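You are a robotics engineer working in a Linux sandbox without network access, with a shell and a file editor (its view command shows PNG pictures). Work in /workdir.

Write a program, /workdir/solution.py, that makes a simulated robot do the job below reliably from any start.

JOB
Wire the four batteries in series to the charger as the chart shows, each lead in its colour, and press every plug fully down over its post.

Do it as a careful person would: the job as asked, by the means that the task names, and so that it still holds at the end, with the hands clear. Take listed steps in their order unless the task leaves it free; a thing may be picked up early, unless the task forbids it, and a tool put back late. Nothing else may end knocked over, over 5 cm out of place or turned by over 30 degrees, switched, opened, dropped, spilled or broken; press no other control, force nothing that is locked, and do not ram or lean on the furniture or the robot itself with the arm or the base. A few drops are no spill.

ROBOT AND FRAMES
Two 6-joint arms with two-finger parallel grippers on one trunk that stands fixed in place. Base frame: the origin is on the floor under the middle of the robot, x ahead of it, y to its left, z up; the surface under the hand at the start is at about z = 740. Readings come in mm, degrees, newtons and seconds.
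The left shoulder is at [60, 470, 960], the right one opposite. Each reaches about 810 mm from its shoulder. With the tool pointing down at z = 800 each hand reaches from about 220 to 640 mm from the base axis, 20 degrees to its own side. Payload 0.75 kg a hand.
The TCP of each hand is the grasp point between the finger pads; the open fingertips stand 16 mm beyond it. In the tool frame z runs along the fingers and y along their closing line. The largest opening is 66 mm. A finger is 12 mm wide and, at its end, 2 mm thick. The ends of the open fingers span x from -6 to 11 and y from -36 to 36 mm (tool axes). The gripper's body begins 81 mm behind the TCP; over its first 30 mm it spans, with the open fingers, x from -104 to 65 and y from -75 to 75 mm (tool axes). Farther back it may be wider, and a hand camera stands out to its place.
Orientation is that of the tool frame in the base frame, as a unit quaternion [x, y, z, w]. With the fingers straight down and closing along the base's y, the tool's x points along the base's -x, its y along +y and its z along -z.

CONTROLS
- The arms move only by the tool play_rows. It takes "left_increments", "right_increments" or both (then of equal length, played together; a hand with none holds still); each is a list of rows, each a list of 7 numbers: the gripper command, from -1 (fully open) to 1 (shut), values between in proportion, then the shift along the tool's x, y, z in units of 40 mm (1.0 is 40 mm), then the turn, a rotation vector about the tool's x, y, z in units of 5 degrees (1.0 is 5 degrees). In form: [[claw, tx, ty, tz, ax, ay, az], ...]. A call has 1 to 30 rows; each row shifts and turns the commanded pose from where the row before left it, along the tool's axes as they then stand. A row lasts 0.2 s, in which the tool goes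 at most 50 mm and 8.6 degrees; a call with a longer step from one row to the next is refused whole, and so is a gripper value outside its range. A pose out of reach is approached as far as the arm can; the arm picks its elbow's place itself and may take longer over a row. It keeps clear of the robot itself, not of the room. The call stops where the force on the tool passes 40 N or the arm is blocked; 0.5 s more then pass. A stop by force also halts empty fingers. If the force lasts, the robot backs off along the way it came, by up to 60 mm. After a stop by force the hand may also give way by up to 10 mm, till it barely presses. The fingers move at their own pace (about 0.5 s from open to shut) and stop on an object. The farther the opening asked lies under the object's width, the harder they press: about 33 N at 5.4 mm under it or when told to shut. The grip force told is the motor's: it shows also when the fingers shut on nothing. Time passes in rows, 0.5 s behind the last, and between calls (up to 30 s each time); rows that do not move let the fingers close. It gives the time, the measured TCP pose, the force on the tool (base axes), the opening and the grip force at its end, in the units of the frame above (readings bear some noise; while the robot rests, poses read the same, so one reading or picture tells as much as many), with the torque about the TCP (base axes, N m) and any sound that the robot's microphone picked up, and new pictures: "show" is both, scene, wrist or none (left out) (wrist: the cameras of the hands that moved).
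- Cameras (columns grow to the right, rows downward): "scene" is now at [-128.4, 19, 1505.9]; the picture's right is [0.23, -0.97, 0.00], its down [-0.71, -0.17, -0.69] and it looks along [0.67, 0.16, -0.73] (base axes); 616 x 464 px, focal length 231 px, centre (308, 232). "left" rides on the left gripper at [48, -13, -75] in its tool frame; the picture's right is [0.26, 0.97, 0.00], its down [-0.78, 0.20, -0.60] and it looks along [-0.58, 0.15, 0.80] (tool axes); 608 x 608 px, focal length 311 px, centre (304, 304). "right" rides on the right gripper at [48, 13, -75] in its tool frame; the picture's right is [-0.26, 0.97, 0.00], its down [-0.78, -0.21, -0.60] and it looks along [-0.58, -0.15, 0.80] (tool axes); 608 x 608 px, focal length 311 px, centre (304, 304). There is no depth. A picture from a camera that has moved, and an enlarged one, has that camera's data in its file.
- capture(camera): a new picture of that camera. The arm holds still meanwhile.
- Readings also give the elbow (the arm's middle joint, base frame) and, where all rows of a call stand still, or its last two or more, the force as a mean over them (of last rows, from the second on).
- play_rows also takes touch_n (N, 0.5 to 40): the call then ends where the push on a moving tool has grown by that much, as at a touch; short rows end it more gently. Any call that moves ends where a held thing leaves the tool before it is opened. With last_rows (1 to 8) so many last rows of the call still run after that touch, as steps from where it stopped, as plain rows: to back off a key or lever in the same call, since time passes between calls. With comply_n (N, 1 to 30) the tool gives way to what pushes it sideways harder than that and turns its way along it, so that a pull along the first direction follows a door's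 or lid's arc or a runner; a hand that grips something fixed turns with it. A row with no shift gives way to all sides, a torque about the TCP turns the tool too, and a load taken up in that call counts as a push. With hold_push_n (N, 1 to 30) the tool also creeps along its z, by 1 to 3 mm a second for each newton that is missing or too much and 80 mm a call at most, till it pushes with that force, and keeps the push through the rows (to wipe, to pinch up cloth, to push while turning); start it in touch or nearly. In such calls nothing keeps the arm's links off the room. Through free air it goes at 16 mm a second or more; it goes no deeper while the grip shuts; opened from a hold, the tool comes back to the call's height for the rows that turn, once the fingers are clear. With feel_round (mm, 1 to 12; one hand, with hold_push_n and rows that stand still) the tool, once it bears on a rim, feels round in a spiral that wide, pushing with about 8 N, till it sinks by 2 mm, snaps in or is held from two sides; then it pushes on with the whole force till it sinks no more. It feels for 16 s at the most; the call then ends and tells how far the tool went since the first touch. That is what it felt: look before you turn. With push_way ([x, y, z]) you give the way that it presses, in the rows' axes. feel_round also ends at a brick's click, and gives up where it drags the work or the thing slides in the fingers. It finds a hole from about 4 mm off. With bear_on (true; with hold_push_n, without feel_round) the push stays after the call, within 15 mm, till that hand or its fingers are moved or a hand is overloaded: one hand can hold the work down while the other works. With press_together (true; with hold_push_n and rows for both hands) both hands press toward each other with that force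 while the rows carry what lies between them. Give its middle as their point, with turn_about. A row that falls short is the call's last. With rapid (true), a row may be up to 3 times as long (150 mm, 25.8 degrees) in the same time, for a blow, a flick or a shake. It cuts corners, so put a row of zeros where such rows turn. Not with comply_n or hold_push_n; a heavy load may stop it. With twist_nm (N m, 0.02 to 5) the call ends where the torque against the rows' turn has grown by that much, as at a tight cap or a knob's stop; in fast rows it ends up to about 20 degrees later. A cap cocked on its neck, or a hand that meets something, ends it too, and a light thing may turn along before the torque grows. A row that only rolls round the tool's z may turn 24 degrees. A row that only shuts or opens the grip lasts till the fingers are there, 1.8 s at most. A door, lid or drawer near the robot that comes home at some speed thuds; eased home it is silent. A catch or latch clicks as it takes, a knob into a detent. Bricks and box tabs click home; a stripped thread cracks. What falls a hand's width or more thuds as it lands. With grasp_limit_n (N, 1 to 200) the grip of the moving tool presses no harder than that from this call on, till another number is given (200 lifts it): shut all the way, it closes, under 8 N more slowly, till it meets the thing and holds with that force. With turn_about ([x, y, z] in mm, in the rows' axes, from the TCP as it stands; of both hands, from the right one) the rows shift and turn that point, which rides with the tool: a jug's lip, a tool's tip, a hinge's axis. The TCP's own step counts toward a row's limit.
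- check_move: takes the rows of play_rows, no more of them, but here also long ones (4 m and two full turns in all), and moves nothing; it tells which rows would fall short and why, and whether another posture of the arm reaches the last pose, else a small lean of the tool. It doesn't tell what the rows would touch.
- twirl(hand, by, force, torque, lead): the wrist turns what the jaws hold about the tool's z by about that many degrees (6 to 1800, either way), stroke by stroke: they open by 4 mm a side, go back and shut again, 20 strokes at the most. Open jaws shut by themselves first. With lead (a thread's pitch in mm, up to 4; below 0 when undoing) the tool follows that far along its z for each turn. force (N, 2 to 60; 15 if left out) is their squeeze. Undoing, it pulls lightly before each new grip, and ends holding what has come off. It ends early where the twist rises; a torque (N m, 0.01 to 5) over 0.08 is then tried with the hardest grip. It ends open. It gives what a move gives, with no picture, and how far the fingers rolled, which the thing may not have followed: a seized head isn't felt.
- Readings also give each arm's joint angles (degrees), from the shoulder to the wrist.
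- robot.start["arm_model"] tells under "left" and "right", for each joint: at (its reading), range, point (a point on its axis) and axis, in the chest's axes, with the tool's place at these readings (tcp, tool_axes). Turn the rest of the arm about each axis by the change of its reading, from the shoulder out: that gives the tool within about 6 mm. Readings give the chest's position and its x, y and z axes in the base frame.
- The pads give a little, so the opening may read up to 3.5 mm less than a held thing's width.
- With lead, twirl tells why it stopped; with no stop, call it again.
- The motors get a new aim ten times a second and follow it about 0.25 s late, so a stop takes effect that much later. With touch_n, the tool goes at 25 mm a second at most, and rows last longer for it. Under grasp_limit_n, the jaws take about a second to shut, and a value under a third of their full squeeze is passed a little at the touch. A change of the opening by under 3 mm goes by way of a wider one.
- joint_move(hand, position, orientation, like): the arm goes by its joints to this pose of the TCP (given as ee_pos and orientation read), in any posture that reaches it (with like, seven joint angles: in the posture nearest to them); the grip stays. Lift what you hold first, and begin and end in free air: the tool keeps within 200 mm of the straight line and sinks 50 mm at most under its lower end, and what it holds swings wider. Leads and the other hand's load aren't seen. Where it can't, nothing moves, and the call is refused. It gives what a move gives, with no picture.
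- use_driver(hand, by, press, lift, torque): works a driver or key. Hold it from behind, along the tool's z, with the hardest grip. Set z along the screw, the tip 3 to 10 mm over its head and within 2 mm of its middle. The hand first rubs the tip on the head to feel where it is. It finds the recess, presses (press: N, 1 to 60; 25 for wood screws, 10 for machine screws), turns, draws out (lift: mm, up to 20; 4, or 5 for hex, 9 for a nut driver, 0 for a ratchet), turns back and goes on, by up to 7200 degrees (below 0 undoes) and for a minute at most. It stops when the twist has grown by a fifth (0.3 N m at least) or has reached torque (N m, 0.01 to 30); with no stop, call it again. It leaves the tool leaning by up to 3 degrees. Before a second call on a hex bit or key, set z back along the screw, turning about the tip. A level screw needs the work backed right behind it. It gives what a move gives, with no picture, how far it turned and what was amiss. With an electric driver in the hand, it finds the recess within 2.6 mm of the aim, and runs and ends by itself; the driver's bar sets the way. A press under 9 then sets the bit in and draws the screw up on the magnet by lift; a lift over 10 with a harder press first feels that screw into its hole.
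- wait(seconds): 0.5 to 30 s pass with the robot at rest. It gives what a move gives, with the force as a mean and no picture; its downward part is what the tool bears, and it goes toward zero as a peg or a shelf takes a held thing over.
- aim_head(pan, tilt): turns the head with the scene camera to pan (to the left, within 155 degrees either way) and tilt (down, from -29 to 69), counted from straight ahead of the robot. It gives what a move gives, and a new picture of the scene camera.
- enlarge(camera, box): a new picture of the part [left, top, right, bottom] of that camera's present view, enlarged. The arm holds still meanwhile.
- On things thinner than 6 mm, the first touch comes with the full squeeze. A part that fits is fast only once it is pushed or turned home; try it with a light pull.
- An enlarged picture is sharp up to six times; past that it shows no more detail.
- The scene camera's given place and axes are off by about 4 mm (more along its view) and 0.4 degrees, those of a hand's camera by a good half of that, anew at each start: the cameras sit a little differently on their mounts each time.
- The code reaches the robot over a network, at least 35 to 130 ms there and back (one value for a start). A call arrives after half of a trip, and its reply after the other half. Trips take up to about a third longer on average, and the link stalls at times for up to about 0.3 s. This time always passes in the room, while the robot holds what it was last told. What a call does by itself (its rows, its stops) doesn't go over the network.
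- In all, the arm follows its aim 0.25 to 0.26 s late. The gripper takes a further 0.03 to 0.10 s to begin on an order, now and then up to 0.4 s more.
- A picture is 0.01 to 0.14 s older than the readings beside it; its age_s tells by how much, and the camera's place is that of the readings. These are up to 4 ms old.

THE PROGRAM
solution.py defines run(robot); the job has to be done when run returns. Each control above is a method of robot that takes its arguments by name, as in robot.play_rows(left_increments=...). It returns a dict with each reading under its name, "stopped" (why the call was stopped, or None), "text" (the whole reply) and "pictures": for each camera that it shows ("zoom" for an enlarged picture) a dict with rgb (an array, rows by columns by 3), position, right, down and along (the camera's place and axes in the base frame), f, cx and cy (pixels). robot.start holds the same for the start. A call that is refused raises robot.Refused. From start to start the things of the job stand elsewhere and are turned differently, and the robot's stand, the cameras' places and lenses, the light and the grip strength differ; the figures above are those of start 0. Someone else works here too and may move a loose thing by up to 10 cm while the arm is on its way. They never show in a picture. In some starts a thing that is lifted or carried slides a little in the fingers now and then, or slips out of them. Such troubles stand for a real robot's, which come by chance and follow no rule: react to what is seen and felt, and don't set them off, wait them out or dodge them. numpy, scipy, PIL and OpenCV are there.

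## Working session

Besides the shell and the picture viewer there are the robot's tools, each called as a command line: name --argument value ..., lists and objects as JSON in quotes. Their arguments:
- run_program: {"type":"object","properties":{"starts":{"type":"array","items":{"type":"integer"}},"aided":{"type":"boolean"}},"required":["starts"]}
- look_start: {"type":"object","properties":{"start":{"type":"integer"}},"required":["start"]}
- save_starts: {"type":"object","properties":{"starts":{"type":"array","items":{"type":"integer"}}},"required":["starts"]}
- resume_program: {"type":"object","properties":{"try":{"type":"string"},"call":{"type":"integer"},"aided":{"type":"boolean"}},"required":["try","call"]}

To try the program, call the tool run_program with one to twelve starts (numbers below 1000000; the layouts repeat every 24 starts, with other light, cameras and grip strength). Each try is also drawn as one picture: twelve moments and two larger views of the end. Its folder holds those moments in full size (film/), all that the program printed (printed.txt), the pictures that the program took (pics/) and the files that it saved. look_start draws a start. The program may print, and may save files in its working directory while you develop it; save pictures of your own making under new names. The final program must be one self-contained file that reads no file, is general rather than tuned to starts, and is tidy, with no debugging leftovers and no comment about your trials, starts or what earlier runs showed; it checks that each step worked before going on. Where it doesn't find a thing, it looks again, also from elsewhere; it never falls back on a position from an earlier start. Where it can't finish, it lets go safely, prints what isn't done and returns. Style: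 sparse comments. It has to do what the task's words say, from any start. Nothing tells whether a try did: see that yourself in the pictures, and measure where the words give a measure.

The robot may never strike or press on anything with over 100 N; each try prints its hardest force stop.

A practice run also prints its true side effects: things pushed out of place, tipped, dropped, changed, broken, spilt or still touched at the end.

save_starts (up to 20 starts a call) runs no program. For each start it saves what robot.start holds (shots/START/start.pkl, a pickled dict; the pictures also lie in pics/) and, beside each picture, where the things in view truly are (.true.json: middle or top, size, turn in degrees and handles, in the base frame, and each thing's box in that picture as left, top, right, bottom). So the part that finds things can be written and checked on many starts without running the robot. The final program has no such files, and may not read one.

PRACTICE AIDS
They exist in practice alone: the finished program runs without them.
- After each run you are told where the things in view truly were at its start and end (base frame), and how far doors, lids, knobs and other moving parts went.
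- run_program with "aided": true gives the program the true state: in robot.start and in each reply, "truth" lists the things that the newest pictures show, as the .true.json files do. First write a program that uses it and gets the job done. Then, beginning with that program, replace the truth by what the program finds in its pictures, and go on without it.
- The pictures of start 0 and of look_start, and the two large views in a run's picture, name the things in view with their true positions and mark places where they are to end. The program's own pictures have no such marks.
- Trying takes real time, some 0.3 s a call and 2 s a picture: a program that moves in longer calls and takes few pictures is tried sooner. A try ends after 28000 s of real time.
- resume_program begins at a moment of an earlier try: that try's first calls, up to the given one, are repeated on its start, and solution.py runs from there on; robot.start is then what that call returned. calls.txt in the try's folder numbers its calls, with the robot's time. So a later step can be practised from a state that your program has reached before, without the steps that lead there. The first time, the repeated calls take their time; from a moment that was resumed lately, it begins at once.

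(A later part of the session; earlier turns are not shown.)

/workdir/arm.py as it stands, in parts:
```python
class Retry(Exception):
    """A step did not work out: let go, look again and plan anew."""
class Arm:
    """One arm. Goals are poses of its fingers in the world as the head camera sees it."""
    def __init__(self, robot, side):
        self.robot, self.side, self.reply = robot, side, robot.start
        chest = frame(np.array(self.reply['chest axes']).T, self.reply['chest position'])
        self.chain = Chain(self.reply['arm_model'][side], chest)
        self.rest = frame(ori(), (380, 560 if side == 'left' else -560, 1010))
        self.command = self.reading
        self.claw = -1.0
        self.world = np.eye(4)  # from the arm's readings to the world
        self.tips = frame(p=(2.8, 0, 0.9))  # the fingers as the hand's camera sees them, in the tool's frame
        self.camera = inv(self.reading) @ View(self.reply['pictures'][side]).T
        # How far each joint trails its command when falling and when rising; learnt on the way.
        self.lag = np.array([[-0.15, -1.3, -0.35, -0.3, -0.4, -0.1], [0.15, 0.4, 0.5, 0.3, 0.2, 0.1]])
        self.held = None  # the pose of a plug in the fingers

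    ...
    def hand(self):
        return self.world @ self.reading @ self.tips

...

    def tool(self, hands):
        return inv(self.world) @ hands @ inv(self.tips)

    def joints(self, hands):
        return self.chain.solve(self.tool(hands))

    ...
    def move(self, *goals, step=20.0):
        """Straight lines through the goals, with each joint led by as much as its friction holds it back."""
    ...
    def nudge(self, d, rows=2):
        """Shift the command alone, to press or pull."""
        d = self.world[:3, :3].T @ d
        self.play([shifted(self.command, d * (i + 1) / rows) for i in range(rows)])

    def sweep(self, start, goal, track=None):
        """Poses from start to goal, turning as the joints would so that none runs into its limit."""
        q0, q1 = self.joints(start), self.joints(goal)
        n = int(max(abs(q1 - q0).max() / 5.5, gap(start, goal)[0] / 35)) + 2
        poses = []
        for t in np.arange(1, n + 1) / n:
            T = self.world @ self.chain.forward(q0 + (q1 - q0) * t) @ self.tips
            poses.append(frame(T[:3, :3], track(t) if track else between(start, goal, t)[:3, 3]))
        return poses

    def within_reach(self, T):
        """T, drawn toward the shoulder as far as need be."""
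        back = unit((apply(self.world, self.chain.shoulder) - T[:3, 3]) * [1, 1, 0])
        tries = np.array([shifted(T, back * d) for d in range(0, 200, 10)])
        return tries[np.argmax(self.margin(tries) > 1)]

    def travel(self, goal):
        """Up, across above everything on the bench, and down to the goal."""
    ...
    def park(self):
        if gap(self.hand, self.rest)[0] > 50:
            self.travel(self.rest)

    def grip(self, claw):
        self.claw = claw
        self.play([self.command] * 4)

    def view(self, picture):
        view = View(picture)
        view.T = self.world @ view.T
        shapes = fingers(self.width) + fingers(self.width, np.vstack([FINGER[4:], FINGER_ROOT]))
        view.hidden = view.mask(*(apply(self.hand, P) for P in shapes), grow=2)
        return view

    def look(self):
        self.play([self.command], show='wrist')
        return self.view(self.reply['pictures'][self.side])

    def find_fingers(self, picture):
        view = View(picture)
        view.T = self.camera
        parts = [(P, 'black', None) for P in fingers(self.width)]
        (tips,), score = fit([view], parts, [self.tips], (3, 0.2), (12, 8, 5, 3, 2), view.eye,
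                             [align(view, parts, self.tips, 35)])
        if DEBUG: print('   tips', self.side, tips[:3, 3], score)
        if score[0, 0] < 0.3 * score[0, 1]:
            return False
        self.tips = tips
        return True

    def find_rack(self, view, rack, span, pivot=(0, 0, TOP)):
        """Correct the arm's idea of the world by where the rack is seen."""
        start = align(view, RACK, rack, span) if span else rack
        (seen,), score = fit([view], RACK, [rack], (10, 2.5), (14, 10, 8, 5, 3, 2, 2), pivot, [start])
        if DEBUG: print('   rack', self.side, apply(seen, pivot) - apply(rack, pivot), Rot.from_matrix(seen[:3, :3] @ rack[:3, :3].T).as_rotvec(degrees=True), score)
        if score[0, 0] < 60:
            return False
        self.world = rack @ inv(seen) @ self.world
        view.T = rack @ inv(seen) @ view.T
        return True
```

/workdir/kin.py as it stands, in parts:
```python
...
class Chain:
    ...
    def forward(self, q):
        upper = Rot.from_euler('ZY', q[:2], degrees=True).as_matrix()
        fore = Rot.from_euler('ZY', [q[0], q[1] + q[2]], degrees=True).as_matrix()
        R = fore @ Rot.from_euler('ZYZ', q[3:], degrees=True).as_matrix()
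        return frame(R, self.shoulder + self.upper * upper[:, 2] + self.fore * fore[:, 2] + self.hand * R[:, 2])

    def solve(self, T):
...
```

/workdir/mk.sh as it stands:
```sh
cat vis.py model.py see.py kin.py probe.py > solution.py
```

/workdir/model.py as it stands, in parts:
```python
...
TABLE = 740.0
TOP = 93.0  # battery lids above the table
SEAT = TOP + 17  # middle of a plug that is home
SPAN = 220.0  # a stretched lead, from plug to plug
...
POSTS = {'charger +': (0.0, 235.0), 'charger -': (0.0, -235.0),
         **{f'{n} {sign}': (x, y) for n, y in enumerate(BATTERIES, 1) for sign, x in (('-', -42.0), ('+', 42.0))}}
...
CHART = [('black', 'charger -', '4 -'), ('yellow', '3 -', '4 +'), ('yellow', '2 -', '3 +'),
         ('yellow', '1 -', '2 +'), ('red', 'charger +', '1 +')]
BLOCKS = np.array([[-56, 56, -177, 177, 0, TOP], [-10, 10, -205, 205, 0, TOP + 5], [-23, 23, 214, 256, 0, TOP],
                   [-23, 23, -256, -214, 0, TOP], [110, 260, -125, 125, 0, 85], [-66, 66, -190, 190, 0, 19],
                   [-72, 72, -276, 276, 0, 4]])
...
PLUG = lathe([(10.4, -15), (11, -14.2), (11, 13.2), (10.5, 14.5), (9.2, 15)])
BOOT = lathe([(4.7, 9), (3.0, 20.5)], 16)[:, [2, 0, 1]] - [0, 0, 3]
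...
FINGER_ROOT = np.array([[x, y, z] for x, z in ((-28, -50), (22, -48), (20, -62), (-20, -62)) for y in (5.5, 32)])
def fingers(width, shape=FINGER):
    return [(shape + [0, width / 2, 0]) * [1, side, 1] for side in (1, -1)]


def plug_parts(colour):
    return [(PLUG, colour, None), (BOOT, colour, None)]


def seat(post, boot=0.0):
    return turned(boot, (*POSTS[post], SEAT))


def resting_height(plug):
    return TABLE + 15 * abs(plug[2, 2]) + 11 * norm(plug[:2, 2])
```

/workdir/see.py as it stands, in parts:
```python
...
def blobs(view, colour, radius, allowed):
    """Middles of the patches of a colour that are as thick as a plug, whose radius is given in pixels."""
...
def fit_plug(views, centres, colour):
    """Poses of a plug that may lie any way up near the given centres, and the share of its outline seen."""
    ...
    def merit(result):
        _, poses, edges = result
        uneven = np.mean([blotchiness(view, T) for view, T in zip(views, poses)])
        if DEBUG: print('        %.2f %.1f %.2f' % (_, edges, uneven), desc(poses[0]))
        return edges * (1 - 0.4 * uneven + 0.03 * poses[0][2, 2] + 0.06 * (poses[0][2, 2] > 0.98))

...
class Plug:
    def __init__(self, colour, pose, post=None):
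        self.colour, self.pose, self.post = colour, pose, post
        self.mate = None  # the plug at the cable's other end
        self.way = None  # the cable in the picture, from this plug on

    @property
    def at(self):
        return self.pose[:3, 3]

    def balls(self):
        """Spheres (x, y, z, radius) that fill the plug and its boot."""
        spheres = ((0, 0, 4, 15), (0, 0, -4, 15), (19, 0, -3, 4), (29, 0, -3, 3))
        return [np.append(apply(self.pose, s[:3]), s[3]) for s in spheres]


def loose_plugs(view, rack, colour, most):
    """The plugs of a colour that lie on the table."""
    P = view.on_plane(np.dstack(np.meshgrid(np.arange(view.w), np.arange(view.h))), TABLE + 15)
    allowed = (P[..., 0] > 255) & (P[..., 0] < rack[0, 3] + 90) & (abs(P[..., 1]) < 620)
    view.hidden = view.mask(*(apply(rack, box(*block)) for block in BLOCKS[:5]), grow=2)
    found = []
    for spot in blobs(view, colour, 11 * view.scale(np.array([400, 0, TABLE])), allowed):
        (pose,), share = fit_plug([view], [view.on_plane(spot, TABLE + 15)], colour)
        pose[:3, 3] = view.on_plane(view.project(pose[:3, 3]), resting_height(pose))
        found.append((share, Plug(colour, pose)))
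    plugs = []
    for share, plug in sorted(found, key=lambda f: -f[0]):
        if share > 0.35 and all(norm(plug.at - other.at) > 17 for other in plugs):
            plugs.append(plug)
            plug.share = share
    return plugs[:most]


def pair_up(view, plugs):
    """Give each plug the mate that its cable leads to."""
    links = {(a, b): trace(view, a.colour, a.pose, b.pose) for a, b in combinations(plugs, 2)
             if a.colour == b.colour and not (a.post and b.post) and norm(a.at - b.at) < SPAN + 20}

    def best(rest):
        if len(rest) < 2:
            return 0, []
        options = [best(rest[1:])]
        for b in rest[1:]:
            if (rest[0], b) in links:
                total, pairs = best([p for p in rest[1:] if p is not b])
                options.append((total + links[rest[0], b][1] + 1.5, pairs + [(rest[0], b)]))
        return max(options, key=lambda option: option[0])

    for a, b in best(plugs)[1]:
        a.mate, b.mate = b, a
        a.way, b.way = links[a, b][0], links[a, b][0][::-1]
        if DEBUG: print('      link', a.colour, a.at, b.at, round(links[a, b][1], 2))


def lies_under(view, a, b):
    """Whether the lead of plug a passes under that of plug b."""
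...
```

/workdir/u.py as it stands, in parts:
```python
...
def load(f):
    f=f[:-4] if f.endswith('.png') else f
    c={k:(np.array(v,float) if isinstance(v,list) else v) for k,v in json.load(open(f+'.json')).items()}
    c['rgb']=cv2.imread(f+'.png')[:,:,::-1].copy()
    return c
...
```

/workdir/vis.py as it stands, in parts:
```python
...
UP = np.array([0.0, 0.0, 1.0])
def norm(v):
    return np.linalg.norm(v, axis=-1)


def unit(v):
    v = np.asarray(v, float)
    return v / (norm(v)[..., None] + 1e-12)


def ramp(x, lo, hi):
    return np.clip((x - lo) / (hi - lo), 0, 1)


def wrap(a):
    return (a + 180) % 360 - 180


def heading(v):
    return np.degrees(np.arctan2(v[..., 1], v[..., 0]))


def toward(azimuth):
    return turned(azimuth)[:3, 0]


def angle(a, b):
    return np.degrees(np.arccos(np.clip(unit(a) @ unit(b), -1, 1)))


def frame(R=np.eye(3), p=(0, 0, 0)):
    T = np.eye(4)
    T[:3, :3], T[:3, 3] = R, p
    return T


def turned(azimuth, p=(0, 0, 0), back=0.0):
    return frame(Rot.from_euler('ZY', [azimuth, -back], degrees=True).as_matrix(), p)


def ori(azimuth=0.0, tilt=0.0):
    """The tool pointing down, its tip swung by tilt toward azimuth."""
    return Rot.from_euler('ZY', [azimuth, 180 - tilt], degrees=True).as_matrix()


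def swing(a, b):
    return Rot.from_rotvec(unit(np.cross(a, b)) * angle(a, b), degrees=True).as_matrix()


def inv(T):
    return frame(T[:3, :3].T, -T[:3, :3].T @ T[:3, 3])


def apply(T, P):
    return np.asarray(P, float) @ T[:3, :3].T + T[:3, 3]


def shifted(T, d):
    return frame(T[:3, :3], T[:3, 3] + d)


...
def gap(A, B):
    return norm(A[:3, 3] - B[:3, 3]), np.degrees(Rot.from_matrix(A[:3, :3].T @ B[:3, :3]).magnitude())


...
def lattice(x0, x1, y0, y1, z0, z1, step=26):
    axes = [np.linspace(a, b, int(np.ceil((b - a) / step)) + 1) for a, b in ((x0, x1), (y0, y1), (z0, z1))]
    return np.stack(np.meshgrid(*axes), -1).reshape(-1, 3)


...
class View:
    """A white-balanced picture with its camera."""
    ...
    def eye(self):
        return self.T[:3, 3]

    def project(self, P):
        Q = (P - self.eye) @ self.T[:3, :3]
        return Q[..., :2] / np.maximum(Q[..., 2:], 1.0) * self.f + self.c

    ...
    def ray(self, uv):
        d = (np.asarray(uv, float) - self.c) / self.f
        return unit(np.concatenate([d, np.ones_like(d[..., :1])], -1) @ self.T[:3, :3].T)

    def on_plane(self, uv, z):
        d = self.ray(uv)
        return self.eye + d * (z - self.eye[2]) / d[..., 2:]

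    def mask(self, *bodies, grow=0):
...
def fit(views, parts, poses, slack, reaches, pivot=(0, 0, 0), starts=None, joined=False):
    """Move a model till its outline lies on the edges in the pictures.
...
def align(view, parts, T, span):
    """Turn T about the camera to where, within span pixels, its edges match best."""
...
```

```bash
cd /workdir && python3 - <<'E'
s=open('arm.py').read()
s=s.replace("""        self.world = np.eye(4)  # from the arm's readings to the world
""","""        self.skew, self.offset = np.eye(3), np.zeros(3)  # how the tool truly stands against its reading
""")
s=s.replace("return self.world @ self.reading @ self.tips","return self.true(self.reading) @ self.tips")
s=s.replace("""    def tool(self, hands):
        return inv(self.world) @ hands @ inv(self.tips)
""","""    def true(self, reading):
        return frame(self.skew @ reading[:3, :3], reading[:3, 3] + self.offset)

    def tool(self, hands):
        T = hands @ inv(self.tips)
        T[..., :3, :3] = self.skew.T @ T[..., :3, :3]
        T[..., :3, 3] -= self.offset
        return T

    def correct(self, change):
        T = change @ self.true(self.reading)
        self.skew, self.offset = T[:3, :3] @ self.reading[:3, :3].T, T[:3, 3] - self.reading[:3, 3]
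""")
s=s.replace("        d = self.world[:3, :3].T @ d\n","")
s=s.replace("T = self.world @ self.chain.forward(q0 + (q1 - q0) * t) @ self.tips","T = self.true(self.chain.forward(q0 + (q1 - q0) * t)) @ self.tips")
s=s.replace("apply(self.world, self.chain.shoulder)","self.chain.shoulder")
s=s.replace("view.T = self.world @ view.T","view.T = self.true(self.reading) @ self.camera")
s=s.replace("""        self.world = rack @ inv(seen) @ self.world
""","""        self.correct(rack @ inv(seen))
        if DEBUG: print('   CAL', self.side, *np.round([*self.chain.solve(self.reading), *self.offset, *Rot.from_matrix(self.skew).as_rotvec(degrees=True)], 2))
""")
open('arm.py','w').write(s)
E
cat > plan.py <<'E'

# ---------------------------------------------------------------- planning

def grips():
    """Ways to hold a plug, as the fingers' frame in the plug's, and the cost of each."""
    frames, costs = [], []
    for azimuth in range(0, 360, 10):
        aside = abs(wrap(2 * azimuth)) / 2
        # With the boot under a finger only the plug's top can be held.
        height, depth, cost = (3, 7, (aside / 40) ** 2) if aside <= 30 else (9, 11, 4)
        for tilt in range(-30, 61, 5):
            R = ori(azimuth, tilt)
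            frames.append(frame(R, UP * height - depth * R[:, 2]))
            costs.append(cost + ((tilt - 30) / 22) ** 2)
    return np.array(frames), np.array(costs)


GRIPS, GRIP_COST = grips()
AROUND = np.arange(-180, 180, 10)
OPEN, OPEN_CLAW = 46.0, -0.4
LAID = 185.0  # how far from its seated mate a free plug is left
HANG = 270.0  # a plug this high above the table has its mate hanging free
TIPS = np.vstack([P[:4] * (1 - t) + P[4:] * t for P in fingers(OPEN) + fingers(21) for t in (0, 0.3)])
BODY = np.vstack([P[:4] * (1 - t) + P[4:] * t for P in fingers(OPEN) for t in (0.65, 1)] + fingers(OPEN, FINGER_ROOT)
                 + [lattice(-15, 15, -75, 75, -77, -77), lattice(35, 65, -30, 30, -79, -79),
                    lattice(65, 65, -30, 30, -110, -110), lattice(-115, -60, -21, 21, -95, -95),
                    lattice(-115, -115, -21, 21, -135, -135)])


def yaw(T):
    """Which way a plug's boot would point if it were stood up."""
    return heading(swing(T[:3, 2], UP) @ T[:3, 0])


class Plan:
    """One pick and place: to a post, or to a spot on the table. goal is the plug's pose at the end."""

    def __init__(self, cost, arm, plug, grip, goal, post=None):
        self.cost, self.arm, self.plug, self.grip, self.goal, self.post = cost, arm, plug, grip, goal, post


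class Planner:
    def __init__(self, arms, rack):
        self.arms, self.rack = arms, rack
        self.plugs, self.tables = [], {}

    def update(self, plugs):
        self.plugs, self.tables = plugs, {}

    def post(self, name):
        return apply(self.rack, (*POSTS[name], SEAT))

    def room(self, P, plugs=(), blocks=BLOCKS):
        """Distance of points from the table, the rack and the plugs."""
        Q = apply(inv(self.rack), P).astype(np.float32)
        d = Q[..., 2].copy()
        for block in blocks.astype(np.float32):
            d = np.minimum(d, norm(np.maximum(np.maximum(block[::2] - Q, Q - block[1::2]), 0)))
        for plug in plugs:
            for ball in plug.balls():
                d = np.minimum(d, norm(P - ball[:3]) - ball[3])
        return d

    def risk(self, arm, hands, plugs):
        """Cost of hand poses: it grows near joint limits and near things."""
        margin = arm.margin(hands)
        ok = margin > 0
        cost = np.where(ok, 3 * ramp(margin, 14, 0) ** 2, np.inf)
        for P, least, enough in ((TIPS, 0.1, 5), (BODY, 4, 20)):
            T = hands[ok]
            if len(T):
                near = [p for p in plugs if norm(T[:, :3, 3] - p.at).min() < norm(P).max() + 50]
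                d = self.room(P @ np.swapaxes(T[:, :3, :3], 1, 2) + T[:, None, :3, 3], near).min(1)
                cost[ok] += np.where(d > least, 4 * ramp(d, enough, least) ** 2, np.inf)
                ok = np.isfinite(cost)
        return cost

    def take(self, arm, plug):
        """Cost of each grip on a plug where it lies; the one that the hand is ready for comes cheaper."""
        hands = plug.pose @ GRIPS
        cost = GRIP_COST + self.risk(arm, hands, [p for p in self.plugs if p is not plug])
        cost[arm.margin(frame(p=UP * 50) @ hands) < 0] = np.inf
        if norm(arm.hand[:3, 3] - plug.at) < 110:
            cost -= 0.8 * ramp(np.einsum('nij,ij->n', hands[:, :3, :3], arm.hand[:3, :3]), 2.5, 3)
        return cost

    def put(self, arm, post, grips=None):
        """Cost of holding a plug on a post, by the way its boot points and by grip."""
        if grips is None:
            if (arm, post) not in self.tables:
                self.tables[arm, post] = self.put(arm, post, GRIPS)
            return self.tables[arm, post]
        hands = np.array([turned(a, self.post(post)) for a in AROUND])[:, None] @ grips[None]
        cost = self.risk(arm, hands, [p for p in self.plugs if p.post and p.post != post])
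        cost[arm.margin(frame(p=UP * 50) @ hands) < 0] = np.inf
        cameras = (hands @ inv(arm.tips) @ arm.camera)[..., None, :3, :]
        rays = apply(self.rack, lattice(-55, 55, -176, 176, TOP, TOP)) - UP * 25 - cameras[..., 3]
        in_view = np.sum(unit(rays) * cameras[..., 2], -1) > 0.72
        return cost + 5 * ramp(np.sum(in_view * ramp(norm(rays), 330, 150), -1), 14, 2)

    def closing(self, arm, pose, anchor, post, hands, put):
        """Cost of bringing a lead's second plug from pose to a post, the first being home at anchor."""
        ends = np.array([turned(a, self.post(post)) for a in AROUND])[:, None] @ (inv(pose) @ hands)[None]
        before, after = heading(anchor[:3, 3] - pose[:3, 3]), heading(anchor[:3, 3] - self.post(post))
        bow = wrap(AROUND - after)
        natural = wrap(after - before) + bow - wrap(yaw(pose) - before)
        change = arm.joints(ends) - arm.joints(hands)
        rough = change[..., 0] - change[..., 5]
        turn = rough + wrap(heading(ends[..., :3, 1]) - heading(hands[..., :3, 1]) - rough)
        best_bow = np.clip(-wrap(yaw(anchor) - after - 180), -55, 55)
        # The wrist has to turn the way that does not wind the cable up.
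        return np.where(abs(turn - natural[:, None]) < 150, put + (((bow - best_bow) / 45) ** 2)[:, None], np.inf)

    def second(self, plug, post):
        plans = []
        for arm in self.arms:
            cost = self.take(arm, plug) + self.closing(arm, plug.pose, plug.mate.pose, post, plug.pose @ GRIPS,
                                                       self.put(arm, post))
            a, g = np.unravel_index(cost.argmin(), cost.shape)
            plans.append(Plan(cost[a, g], arm, plug, GRIPS[g], turned(AROUND[a], self.post(post)), post))
        return min(plans, key=lambda plan: plan.cost)

    def outlook(self, post, other):
        """For each way that a lead may be laid from a post, the cost of taking its free plug on to the other."""
        if (post, other) not in self.tables:
            costs = np.full(len(AROUND), np.inf)
            for i, a in enumerate(AROUND):
                anchor = turned(a, self.post(post))
                spot = np.append(apply(anchor, (LAID, 0, 0))[:2], TABLE + 17)
                if self.room(spot + UP * 70, (), BLOCKS[:5]) < 55 or spot[0] > self.rack[0, 3]:
                    continue
                ways = []
                for pose in (turned(a + 180, spot, back) for back in (30, 55, 70)):
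                    hands = pose @ GRIPS
                    ways.append(min(np.min(GRIP_COST + self.risk(arm, hands, [Plug(None, anchor)])
                                           + self.closing(arm, pose, anchor, other, hands, self.put(arm, other)))
                                    for arm in self.arms if np.isfinite(self.put(arm, other)).any()))
                costs[i] = np.mean(np.minimum(ways, 12))
            self.tables[post, other] = (2 * costs + np.minimum(np.roll(costs, 1), 9) + np.minimum(np.roll(costs, -1), 9)) / 4
        return self.tables[post, other]

    def clutter(self, P, plug):
        """Cost of laying a lead along the points P among the other loose leads."""
        others = [p for p in self.plugs if p not in (plug, plug.mate) and not p.post]
        cost = 0.0
        if others:
            cost += 8 * ramp(min(norm((P - p.at)[:, :2]).min() for p in others), 65, 25) ** 2
            cables = [p.cable for p in others if p.mate]
            if cables:
                cost += 2.5 * ramp(norm((P[:, None] - np.vstack(cables))[..., :2]).min(), 28, 10)
        return cost + 20 * ramp(P[:, 0].min(), 315, 280)

    def first(self, plug, post, other):
        here = self.post(post)
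        laying = self.outlook(post, other) + [
            self.clutter(here + np.outer((LAID - 10, LAID + 25), toward(a)), plug) for a in AROUND]
        plans = []
        for arm in self.arms:
            high = np.array([turned(a, here + toward(a) * (LAID - 40) + UP * (HANG - SEAT)) for a in AROUND])
            stretch = 4 * ramp(arm.margin(high[:, None] @ GRIPS[None]), 2, -12)
            cost = self.take(arm, plug) + self.put(arm, post) + stretch + laying[:, None]
            a, g = np.unravel_index(cost.argmin(), cost.shape)
            plans.append(Plan(cost[a, g], arm, plug, GRIPS[g], turned(AROUND[a], here), post))
        return min(plans, key=lambda plan: plan.cost)

    def aside(self, plug, near):
        """Lay a lead out afresh, both plugs upright, on a free part of the table near a given point."""
        spots = []
        for x in range(320, 471, 25):
            for y in range(-450, 451, 50):
                for a in (-110, -90, -70, 70, 90, 110):
                    line = np.array([x, y, TABLE + 15]) + np.outer(np.linspace(0, SPAN, 12), toward(a))
                    cost = norm((line.mean(0) - near)[:2]) / 100 + 10 * ramp(self.room(line + UP * 60).min(), 70, 40)
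                    spots.append((cost + 2 * self.clutter(line, plug), turned(a, line[0])))
        spots = sorted(spots, key=lambda spot: spot[0])[:30]
        others = [p for p in self.plugs if p not in (plug, plug.mate)]
        plans = []
        for arm in self.arms:
            take = self.take(arm, plug)
            for cost, goal in spots:
                high = frame(p=goal[:3, 0] * (SPAN - 40) + UP * HANG) @ goal @ GRIPS
                cost = cost + take + self.risk(arm, goal @ GRIPS, others) + 4 * ramp(arm.margin(high), 2, -12)
                plans.append(Plan(cost.min(), arm, plug, GRIPS[cost.argmin()], goal))
        return min(plans, key=lambda plan: plan.cost)

E
cat > job.py <<'E'

# ---------------------------------------------------------------- the job

class Job:
    def __init__(self, robot):
        self.robot = robot
        self.arms = [Arm(robot, 'left'), Arm(robot, 'right')]
        self.home = {}  # post -> the plug that was seen fully down on it
        self.plugs = []
        self.rack = self.bench = self.planner = None

    # ------------------------------------------------------------ looking

    def overview(self):
        """The bench from the head, joined from three enlarged pictures."""
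        head = self.head
        far, near = head.project(np.array([[660, 0, TABLE + 140], [250, 0, TABLE]]))
        top, bottom = int(far[1]), int(near[1])
        width = min(int(np.ceil((bottom - top) * head.w / head.h)), head.w // 3)
        lefts = (head.w - 3 * width) // 2 + width * np.arange(3)
        tiles = [self.robot.enlarge(camera='scene', box=[int(x), top, int(x + width), bottom])['pictures']['zoom']
                 for x in lefts]
        return View({**tiles[0], 'rgb': np.hstack([tile['rgb'] for tile in tiles])})

    def prepare(self):
        """Find the rack, and learn where the fingers and the hands truly are."""
        self.head = View(self.robot.aim_head(pan=0, tilt=50)['pictures']['scene'])
        for arm in self.arms:
            arm.find_fingers(self.robot.start['pictures'][arm.side])
        firsts = [(arm.reading, arm.view(self.robot.start['pictures'][arm.side])) for arm in self.arms]
        for arm in self.arms:
            arm.park()
        view = self.overview()
        seen = find_rack(view)
        self.rack = turned(heading(seen[:3, 0]), view.on_plane(view.project(seen[:3, 3]), TABLE))
        self.levelled = self.rack @ inv(seen) @ view.T
        for arm, (reading, first) in zip(self.arms, firsts):
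            arm.find_rack(first, self.rack, 45, reading=reading)
        self.planner = Planner(self.arms, self.rack)
        return view

    def survey(self, view=None):
        for arm in self.arms:
            arm.park()
        view = self.bench = view or self.overview()
        view.T = self.levelled
        self.plugs = list(self.home.values())
        for plug in self.plugs:
            plug.mate = None
        open_ends = [self.home[a] if a in self.home else self.home[b] for _, a, b in CHART
                     if (a in self.home) != (b in self.home)]
        loose = []
        for colour in ('red', 'yellow', 'black'):
            missing = sum(post not in self.home for c, *posts in CHART if c == colour for post in posts)
            if missing:
                loose += loose_plugs(view, self.rack, colour, missing)
        pair_up(view, loose + open_ends)
        self.plugs += loose
        self.planner.update(self.plugs)
        for p in loose: log('   ', p.colour, '%.2f' % p.share, desc(p.pose), p.mate and (p.mate.post or p.mate.at))

    def inspect(self, arm, plug):
        """Look at a plug from above it, and settle which way it lies."""
        view = arm.look()
        scale = view.scale(plug.at)
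        expected = view.project(plug.at)
        allowed = cv2.circle(np.zeros_like(view.hidden), tuple(map(int, expected)), int(45 * scale), 1, -1)
        spots = blobs(view, plug.colour, 11 * scale, allowed)
        if not spots:
            raise Retry(f'the {plug.colour} plug is no longer where it was')
        spot = min(spots, key=lambda uv: norm(uv - expected))
        centre = view.eye + view.ray(spot) * norm(plug.at - view.eye)
        plug.sights = plug.sights[:1] + plug.sights[1:][-1:] + [(view, centre)]
        poses, share = fit_plug(*zip(*plug.sights), plug.colour)
        log('  inspect %.2f' % share, desc(poses[-1]), 'off', poses[-1][:3, 3] - plug.at)
        if share < 0.35 or norm(poses[-1][:3, 3] - plug.at) > 28:
            raise Retry(f'the {plug.colour} plug is no longer where it was')
        plug.pose[:3, :3] = poses[-1][:3, :3]
        if not plug.post:
            plug.pose[2, 3] = resting_height(plug.pose)
        arm.correct(frame(p=plug.at - poses[-1][:3, 3]))

    def see_held(self, arm, view, colour, slack=(2, 5)):
        (seen,), score = fit([view], plug_parts(colour), [arm.hand @ arm.held], slack, (12, 8, 5, 3, 2, 2), joined=True)
        arm.held = inv(arm.hand) @ seen
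        log('  held', arm.held[:3, 3], arm.held[:3, 2] * 57.3, score[0])
        view.hidden |= view.mask(apply(seen, PLUG), apply(seen, BOOT), grow=2)

    def sight(self, arm, plug, post, span=0):
        """The held plug in the frame of its seat on a post, as the hand's camera sees the two."""
        view = arm.look()
        self.see_held(arm, view, plug.colour)
        view.hidden |= view.mask(*(apply(p.pose, PLUG) for p in self.home.values()), grow=2)
        if not arm.find_rack(view, self.rack, span, (*POSTS[post], TOP)):
            raise Retry('the rack is not in sight')
        D = inv(self.rack @ seat(post)) @ arm.hand @ arm.held
        log('  foot', apply(D, (0, 0, -15)) + [0, 0, 15], 'lean', D[:2, 2] * 57.3, 'F', arm.reply[arm.side + '_ft_force'])
        return D

    # ------------------------------------------------------------ choosing

    def above(self, plug):
        """The loose leads that lie on this plug's lead."""
        return [p for p in self.plugs if p.mate and not p.post and not p.mate.post and p not in (plug, plug.mate)
                and lies_under(self.bench, plug, p)]

    def choose(self):
        planner = self.planner
        colour, *posts = next(link for link in CHART if not all(post in self.home for post in link[1:]))
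        for post, other in (posts, posts[::-1]):
            if post in self.home:
                mate = self.home[post].mate
                plan = mate and planner.second(mate, other)
                if plan and plan.cost < 15:
                    return plan
                return planner.first(self.home[post], post, other)
        ends = [p for p in self.plugs if p.colour == colour and not p.post]
        free = [p for p in ends if not (p.mate and self.above(p))]
        orders = [(a, b) for a, b in (posts, posts[::-1]) if POSTS[a][0] <= 0]
        plans = [planner.first(p, *order) for p in free for order in orders]
        for plan in plans:
            # Leads are used up from the right, as the posts are.
            plan.cost += (plan.plug.at[1] + (plan.plug.mate or plan.plug).at[1]) / 300 if colour == 'yellow' else 0
        plan = min(plans, key=lambda plan: plan.cost, default=None)
        if plan and plan.cost < 20:
            return plan
        if free:
            plans = [planner.aside(p, planner.post(posts[0]) * [0.72, 0.7, 1]) for p in free]
        else:
            plans = [planner.aside(p, (p.at + p.mate.at) / 2) for end in ends for p in self.above(end)]
        plan = min(plans, key=lambda plan: plan.cost, default=None)
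        if not plan or plan.cost == np.inf:
            raise Retry(f'no way to take a {colour} lead')
        return plan

    # ------------------------------------------------------------ handling

    def approach(self):
        """Go above the next plug and look, till the look bears the plan out."""
        plan = self.choose()
        for _ in range(5):
            arm, plug = plan.arm, plan.plug
            log('plan', arm.side, plug.colour, desc(plug.pose), '->', plan.post or plan.goal[:3, 3], 'boot %.0f' % yaw(plan.goal), 'cost %.1f' % plan.cost, 'grip az %.0f tilt %.0f' % (heading(-plan.grip[:3, 0]), angle(-plan.grip[:3, 2], UP)), arm.joints(plug.pose @ plan.grip))
            for other in self.arms:
                if other is not arm:
                    other.park()
            arm.claw = OPEN_CLAW
            arm.travel(hovering(plug.pose @ plan.grip, 70))
            self.inspect(arm, plug)
            plan = self.choose()
            if plan.arm is arm and plan.plug is plug and gap(arm.hand, plug.pose @ plan.grip)[1] < 22:
                return plan
        raise Retry(f'no good view of the {plug.colour} plug')

    def pick(self, plan):
        arm, plug = plan.arm, plan.plug
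        for height in (28, 0, 0, 0, 0):
            arm.move(hovering(plug.pose @ plan.grip, height), step=10)
            view = arm.look()
            (seen,), score = fit([view], plug_parts(plug.colour), [plug.pose], (6, 3), (14, 10, 8, 5, 3, 2, 2),
                                 starts=[align(view, plug_parts(plug.colour), plug.pose, 25)], joined=True)
            arm.correct(frame(p=plug.at - seen[:3, 3]))
            plug.pose[:3, :3] = seen[:3, :3]
            miss = (inv(plug.pose @ plan.grip) @ arm.hand)[:3, 3]
            log('  near', height, score[0], desc(seen), 'miss', miss)
            if score[0, 0] < 0.35 * score[0, 1]:
                raise Retry(f'lost sight of the {plug.colour} plug')
            if not height and norm(miss) < 2.2:
                break
        arm.grip(1)
        log('  width', arm.width)
        if not 17 < arm.width < 25:
            raise Retry(f'the fingers missed the {plug.colour} plug')
        arm.held = inv(arm.hand) @ plug.pose
        arm.held[:3, :3] = swing(arm.held[:3, 2], arm.held[:3, 2] * [1, 0, 1]) @ arm.held[:3, :3]
        arm.held[1, 3] = 0
        self.home.pop(plug.post, None)
        arm.move(shifted(arm.hand, UP * 35), step=8)
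        self.see_held(arm, arm.look(), plug.colour)

    def lay(self, plan, end):
        """Lift the lead till its free plug hangs, then draw it out so that the held one comes to end."""
        arm, plug = plan.arm, plan.plug
        start, way = arm.hand, plan.goal[:3, 0]
        tail = plug.mate.at if plug.mate else plug.at + plug.pose[:3, 0] * 180
        back = unit((plug.at - tail) * [1, 1, 0])
        radius = min(norm(plug.at - tail), 205)
        rise = [tail + radius * (back * np.cos(a) + UP * np.sin(a)) for a in np.radians((25, 42, 60, 77))]
        rise = [p for p in rise if p[2] > start[2, 3]] + [np.append((tail + 45 * back)[:2], TABLE + HANG)]
        lift = [arm.within_reach(frame(start[:3, :3], p)) for p in rise]
        height = end[2] - TABLE - 15
        landing = np.append((end + way * (np.sqrt(205 ** 2 - height ** 2) + 15))[:2], TABLE + 15)
        fall = [landing + 200 * (UP * np.sin(a) - way * np.cos(a)) for a in np.radians((77, 60, 42, 25))]
        fall = [np.append(fall[0][:2], TABLE + HANG)] + [p for p in fall if p[2] > end[2] + 10]
        top = arm.within_reach(frame(plan.goal[:3, :3], fall[0]) @ inv(arm.held))
        arm.move(*lift, *arm.sweep(lift[-1], top), step=25)
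        if plan.post:
            self.sight(arm, plug, plan.post, 45)
        poses = [arm.within_reach(frame(plan.goal[:3, :3], p) @ inv(arm.held)) for p in fall[1:] + [end]]
        arm.move(*poses, step=14)

    def carry(self, plan):
        """Take a lead's second plug up and round the first, to above its post."""
        arm, anchor = plan.arm, plan.plug.mate.at
        start, end = arm.hand, shifted(plan.goal, UP * 70) @ inv(arm.held)
        out, to = start[:3, 3] - anchor, end[:3, 3] - anchor
        way = unit(out * [1, 1, 0])
        lift = [frame(start[:3, :3], anchor + way * min(s, out @ way) + UP * h) for s, h in ((160, -10), (125, 80))]
        lift = [arm.within_reach(T) for T in lift if T[2, 3] > start[2, 3]] or [start]
        out = lift[-1][:3, 3] - anchor

        def track(t):
            flat = toward(heading(out) + t * wrap(heading(to) - heading(out)))
            return anchor + flat * ((1 - t) * norm(out[:2]) + t * norm(to[:2])) + UP * ((1 - t) * out[2] + t * to[2])

        arm.move(*lift, *arm.sweep(lift[-1], end, track), step=18)
        self.sight(arm, plan.plug, plan.post, 45)

    def over(self, plan, height, aim=(0, 0)):
        return shifted(plan.goal, (*aim, height)) @ inv(plan.arm.held)

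    def press(self, plan):
        """Set the held plug on its post and push it home."""
        arm, plug, post = plan.arm, plan.plug, plan.post
        for aim in ((0, 0), (0, 0), (2, 0), (-2, 0), (0, 2), (0, -2)):
            for height in (21, 18, 17, 17, 17):
                arm.move(self.over(plan, height, aim), step=8)
                D = self.sight(arm, plug, post)
                foot = apply(D, (0, 0, -15))
                if height < 20 and norm(foot[:2] - aim) < 1.0 and angle(D[:3, 2], UP) < 3:
                    break
            idle = arm.push
            arm.move(self.over(plan, 6, aim), step=4)
            D = self.sight(arm, plug, post)
            if D[2, 3] < 10.5:
                break
        else:
            raise Retry(f'the {plug.colour} plug does not go onto {post}')
        level = arm.reading[2, 3] - D[2, 3]
        for _ in range(12):
            arm.nudge(UP * -2.5)
            log('    press %.1f %.1f' % (arm.reading[2, 3] - level, arm.push - idle))
            if arm.push - idle > 22:
                break
        D = self.sight(arm, plug, post)
        self.let_go(arm)
        plug.pose, plug.post = turned(yaw(self.rack @ seat(post) @ D), self.planner.post(post)), post
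        arm.move(hovering(arm.hand, 25), step=10)
        view = arm.look()
        (seen,), score = fit([view], plug_parts(plug.colour), [plug.pose], (3, 3), (10, 8, 5, 3, 2, 2), joined=True)
        view.hidden |= view.mask(apply(seen, PLUG), grow=2)
        seen = inv(view.T) @ seen
        arm.find_rack(view, self.rack, 0, (*POSTS[post], TOP))
        log('  check', (view.T @ seen)[:3, 3] - plug.at, desc(view.T @ seen), score[0])
        self.home[post] = plug

    def let_go(self, arm):
        if arm.command[2, 3] < arm.reading[2, 3] - 4:
            arm.nudge(UP * (arm.reading[2, 3] - arm.command[2, 3] - 3))
        arm.held = None
        arm.grip(OPEN_CLAW)

    def step(self):
        plan = self.approach()
        arm = plan.arm
        closing = plan.post and plan.plug.mate and plan.plug.mate.post
        self.pick(plan)
        if closing:
            self.carry(plan)
        elif plan.post:
            self.lay(plan, plan.goal[:3, 3] + plan.goal[:3, 0] * 20 + UP * 26)
        else:
            self.lay(plan, plan.goal[:3, 3] + UP * 12)
            arm.move(shifted(plan.goal, UP * 1) @ inv(arm.held), step=5)
            self.let_go(arm)
            arm.move(hovering(arm.hand, 40), step=10)
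        if plan.post:
            self.press(plan)


def hovering(hand, height):
    return shifted(hand, height * unit(UP - hand[:3, 2]))


def run(robot):
    job = Job(robot)
    job.survey(job.prepare())
    for _ in range(STEPS):
        if len(job.home) == len(POSTS):
            break
        job.step()
        job.survey()
E
cat > dev.py <<'E'

DEBUG = 1
STEPS = 4
import time
np.set_printoptions(precision=1, suppress=True, linewidth=220)
LOG = open('log.txt', 'w')
def log(*a):
    print('%5.0f' % time.process_time(), *a, file=LOG, flush=True)
def desc(T): return 'p%s tilt %.0f boot %.0f/%.0f' % (T[:3, 3], angle(T[:3, 2], UP), heading(T[:3, 0]), 90 - angle(T[:3, 0], UP))
E
python3 - <<'E'
s=open('/workdir/arm.py').read()
s=s.replace("if DEBUG: print(","log(")
s=s.replace("""    def correct(self, change):
        T = change @ self.true(self.reading)
        self.skew, self.offset = T[:3, :3] @ self.reading[:3, :3].T, T[:3, 3] - self.reading[:3, 3]
""","""    def correct(self, change, reading=None):
        reading = self.reading if reading is None else reading
        T = change @ self.true(reading)
        self.skew, self.offset = T[:3, :3] @ reading[:3, :3].T, T[:3, 3] - reading[:3, 3]
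""")
s=s.replace("self.correct(rack @ inv(seen))","self.correct(rack @ inv(seen), view.reading)").replace("*self.chain.solve(self.reading), *self.offset","*self.chain.solve(view.reading), *self.offset")
s=s.replace("        view.T = self.true(self.reading) @ self.camera\n","        view.reading = self.reading\n        view.T = self.true(self.reading) @ self.camera\n")
open('/workdir/arm.py','w').write(s)
s=open('/workdir/job.py').read()
s=s.replace("firsts = [(arm.reading, arm.view(self.robot.start['pictures'][arm.side])) for arm in self.arms]","firsts = [arm.view(self.robot.start['pictures'][arm.side]) for arm in self.arms]")
s=s.replace("""        for arm, (reading, first) in zip(self.arms, firsts):
            arm.find_rack(first, self.rack, 45, reading=reading)""","""        for arm, first in zip(self.arms, firsts):
            arm.find_rack(first, self.rack, 45)""")
open('/workdir/job.py','w').write(s)
s=open('/workdir/see.py').read()
s=s.replace("""        if DEBUG: print('        %.2f %.1f %.2f' % (_, edges, uneven), desc(poses[0]))
""","").replace("""        if DEBUG: print('      link', a.colour, a.at, b.at, round(links[a, b][1], 2))
""","""        a.cable = b.cable = view.on_plane(a.way, TABLE + 5)
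""")
s=s.replace("""        self.way = None  # the cable in the picture, from this plug on
""","""        self.way = self.cable = None  # the cable in the picture and on the table
        self.sights = []  # views of the plug, each with where its middle is in it
""")
s=s.replace("""        found.append((share, Plug(colour, pose)))
""","""        found.append((share, Plug(colour, pose)))
        found[-1][1].sights = [(view, pose[:3, 3].copy())]
""")
open('/workdir/see.py','w').write(s)
E
echo 'cat vis.py dev.py model.py see.py kin.py arm.py plan.py job.py > solution.py' > mk.sh; sh mk.sh
cat > t6.py <<'E'
import sys,glob,pickle,os
from u import load
exec(compile(open('solution.py').read(),'solution.py','exec'))
def log(*a): print('%5.1f'%time.process_time(),*a)
class R:
    def __init__(s,d):
        s.start=pickle.load(open('shots/%d/start.pkl'%(int(d.split('start')[1])%24),'rb'));s.z=[load(f) for f in sorted(glob.glob(d+'/pics/*zoom.png'))]
        s.start['pictures']={k:load(d+'/pics/000_%s.png'%k) for k in ('left','right','scene')};s.d=d
    def aim_head(s,**k): return {'pictures':{'scene':load(s.d+'/pics/001_scene.png')}}
    def enlarge(s,**k): return {'pictures':{'zoom':s.z.pop(0)}}
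Arm.park=lambda s:None
for d in sorted(glob.glob(sys.argv[1])):
    j=Job(R(d));L=log;log=lambda *a:None;j.survey(j.prepare());log=L
    for a in j.arms: a.skew=np.eye(3);a.offset=np.zeros(3)
    plan=j.choose();plug=plan.plug;arm=plan.arm
    log(d,'plan', arm.side, plug.colour, desc(plug.pose), '->', plan.post or plan.goal[:3, 3], 'boot %.0f' % yaw(plan.goal), 'cost %.1f' % plan.cost, 'grip az %.0f tilt %.0f' % (heading(-plan.grip[:3, 0]), angle(-plan.grip[:3, 2], UP)), arm.joints(plug.pose @ plan.grip))
for c,a,b in CHART+[(0,'4 -','charger -')]:
    o=j.planner.outlook(a,b);log(a,b,{int(x):round(float(y),1) for x,y in zip(AROUND,o) if y<9})
E
python3 t6.py 'runs/013*'
```

```text
 17.2 runs/013_start26 plan right black p[ 377.9 -244.6  755.4] tilt 2 boot -56/2 -> charger - boot -180 cost 1.6 grip az -0 tilt 5 [ 38.7  39.6 100.8 -11.1  39.4 103.3]
 36.0 runs/013_start29 plan right black p[ 329.1 -379.   755.5] tilt 3 boot 91/-2 -> 4 - boot -100 cost 0.0 grip az 180 tilt 30 [ 37.2  38.1 113.9 -33.9  52.5 153.9]
 48.6 runs/013_start31 plan right yellow p[396.7   9.1 755. ] tilt 0 boot -103/-0 -> [ 370. -450.  755.] boot 70 cost 2.5 grip az 180 tilt 30 [ 50.6  57.2  71.2  28.8  27.  -49.1]
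 64.4 runs/013_start38 plan right black p[ 492.7 -383.2  755.8] tilt 5 boot 96/-3 -> 4 - boot -110 cost 0.5 grip az 180 tilt 30 [ 25.5  52.2  83.  -37.8  59.6 134.1]
 78.5 runs/013_start43 plan right black p[ 456.3 -446.3  755.5] tilt 3 boot 94/-1 -> charger - boot -170 cost 0.8 grip az -160 tilt 30 [ 20.2  41.5 102.7 -50.1  43.8 125.7]
 92.9 runs/013_start47 plan right black p[ 348.2 -311.5  755.3] tilt 1 boot 76/-0 -> charger - boot -180 cost 1.7 grip az -20 tilt 5 [ 28.3  31.  117.9   2.5  26.  -30.4]
 92.9 charger - 4 - {-180: 0.1, -170: 0.5, -160: 1.5, -150: 3.2, -140: 4.9, -130: 6.3, -120: 7.0, -110: 7.3, -100: 7.4, -90: 7.8, 130: 2.4, 140: 0.1, 150: 0.0, 160: 0.0, 170: 0.0}
 96.9 3 - 4 + {-180: 4.8, -170: 4.8, -160: 5.3, -150: 6.0, -140: 5.3, -130: 3.6, -120: 2.3, -110: 3.6, 150: 7.5, 160: 5.7, 170: 4.9}
103.1 2 - 3 + {-180: 3.2, -170: 3.3, -160: 3.6, -150: 4.6, -140: 5.5, -130: 5.0, -120: 5.2, 110: 5.8, 120: 4.6, 130: 5.2, 140: 5.3, 150: 4.1, 160: 3.2, 170: 3.1}
110.0 1 - 2 + {-180: 0.4, -170: 0.4, -160: 0.4, -150: 0.5, -140: 0.8, -130: 1.7, -120: 4.3, 80: 3.4, 90: 1.3, 100: 1.1, 110: 0.9, 120: 0.9, 130: 1.7, 140: 2.6, 150: 2.0, 160: 0.9, 170: 0.5}
113.7 charger + 1 + {-180: 0.1, -170: 0.0, -160: 0.0, -150: 0.0, -140: 0.1, -130: 2.4, 100: 2.7, 110: 1.8, 120: 4.4, 130: 5.6, 140: 5.0, 150: 3.4, 160: 1.6, 170: 0.5}
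113.7 4 - charger - {-180: 2.7, -170: 3.8, -160: 5.5, -150: 5.9, -140: 4.7, -130: 3.1, -120: 2.1, -110: 1.9, -100: 2.0, -90: 2.3, -80: 4.1, 130: 7.7, 140: 5.1, 150: 3.1, 160: 2.7, 170: 2.6}
```

run_program --starts '[26]'

```text
start 26: the program crashed; ended at 136 s after 55 calls; force stops 0; side effects: none; picture: runs/014_start26/film.png
truly, at the start (base frame, mm): red lead middle [447.0, 259.0, 746.0]; red plug middle [448.0, 365.0, 755.0], turned -93.0 degrees; red plug middle [437.0, 154.0, 755.0], turned 87.0 degrees; yellow lead middle [318.0, 140.0, 746.0]; yellow plug middle [334.0, 244.0, 755.0], turned -96.0 degrees; yellow plug middle [310.0, 35.0, 755.0], turned 84.0 degrees; yellow lead middle [419.0, 45.0, 746.0]; yellow plug middle [392.0, 147.0, 755.0], turned -77.0 degrees; yellow plug middle [438.0, -59.0, 755.0], turned 103.0 degrees; yellow lead middle [370.0, -77.0, 746.0]; yellow plug middle [376.0, 28.0, 755.0], turned -91.0 degrees; yellow plug middle [374.0, -183.0, 755.0], turned 89.0 degrees; black lead middle [449.0, -339.0, 746.0]; black plug middle [384.0, -256.0, 755.0], turned -55.0 degrees; black plug middle [506.0, -428.0, 755.0], turned 125.0 degrees
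truly, at the end (base frame, mm): red lead middle [447.0, 259.0, 746.0]; red plug middle [448.0, 365.0, 755.0], turned -93.0 degrees; red plug middle [437.0, 154.0, 755.0], turned 87.0 degrees; yellow lead middle [318.0, 140.0, 746.0]; yellow plug middle [334.0, 244.0, 755.0], turned -96.0 degrees; yellow plug middle [310.0, 35.0, 755.0], turned 84.0 degrees; yellow lead middle [419.0, 45.0, 746.0]; yellow plug middle [392.0, 147.0, 755.0], turned -77.0 degrees; yellow plug middle [438.0, -59.0, 755.0], turned 103.0 degrees; yellow lead middle [370.0, -77.0, 746.0]; yellow plug middle [376.0, 28.0, 755.0], turned -91.0 degrees; yellow plug middle [374.0, -183.0, 755.0], turned 89.0 degrees; black lead middle [467.0, -194.0, 810.0]; black plug middle [552.0, -242.0, 850.0], turned 140.0 degrees; black plug middle [397.0, -142.0, 755.0], turned -69.0 degrees
Traceback (most recent call last):
  File "solution.py", line 1250, in run
    job.step()
    ~~~~~~~~^^
  File "solution.py", line 1223, in step
    plan = self.approach()
  File "solution.py", line 1108, in approach
    self.inspect(arm, plug)
    ~~~~~~~~~~~~^^^^^^^^^^^
  File "solution.py", line 1029, in inspect
    raise Retry(f'the {plug.colour} plug is no longer where it was')
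<run_path>.Retry: the black plug is no longer where it was
```

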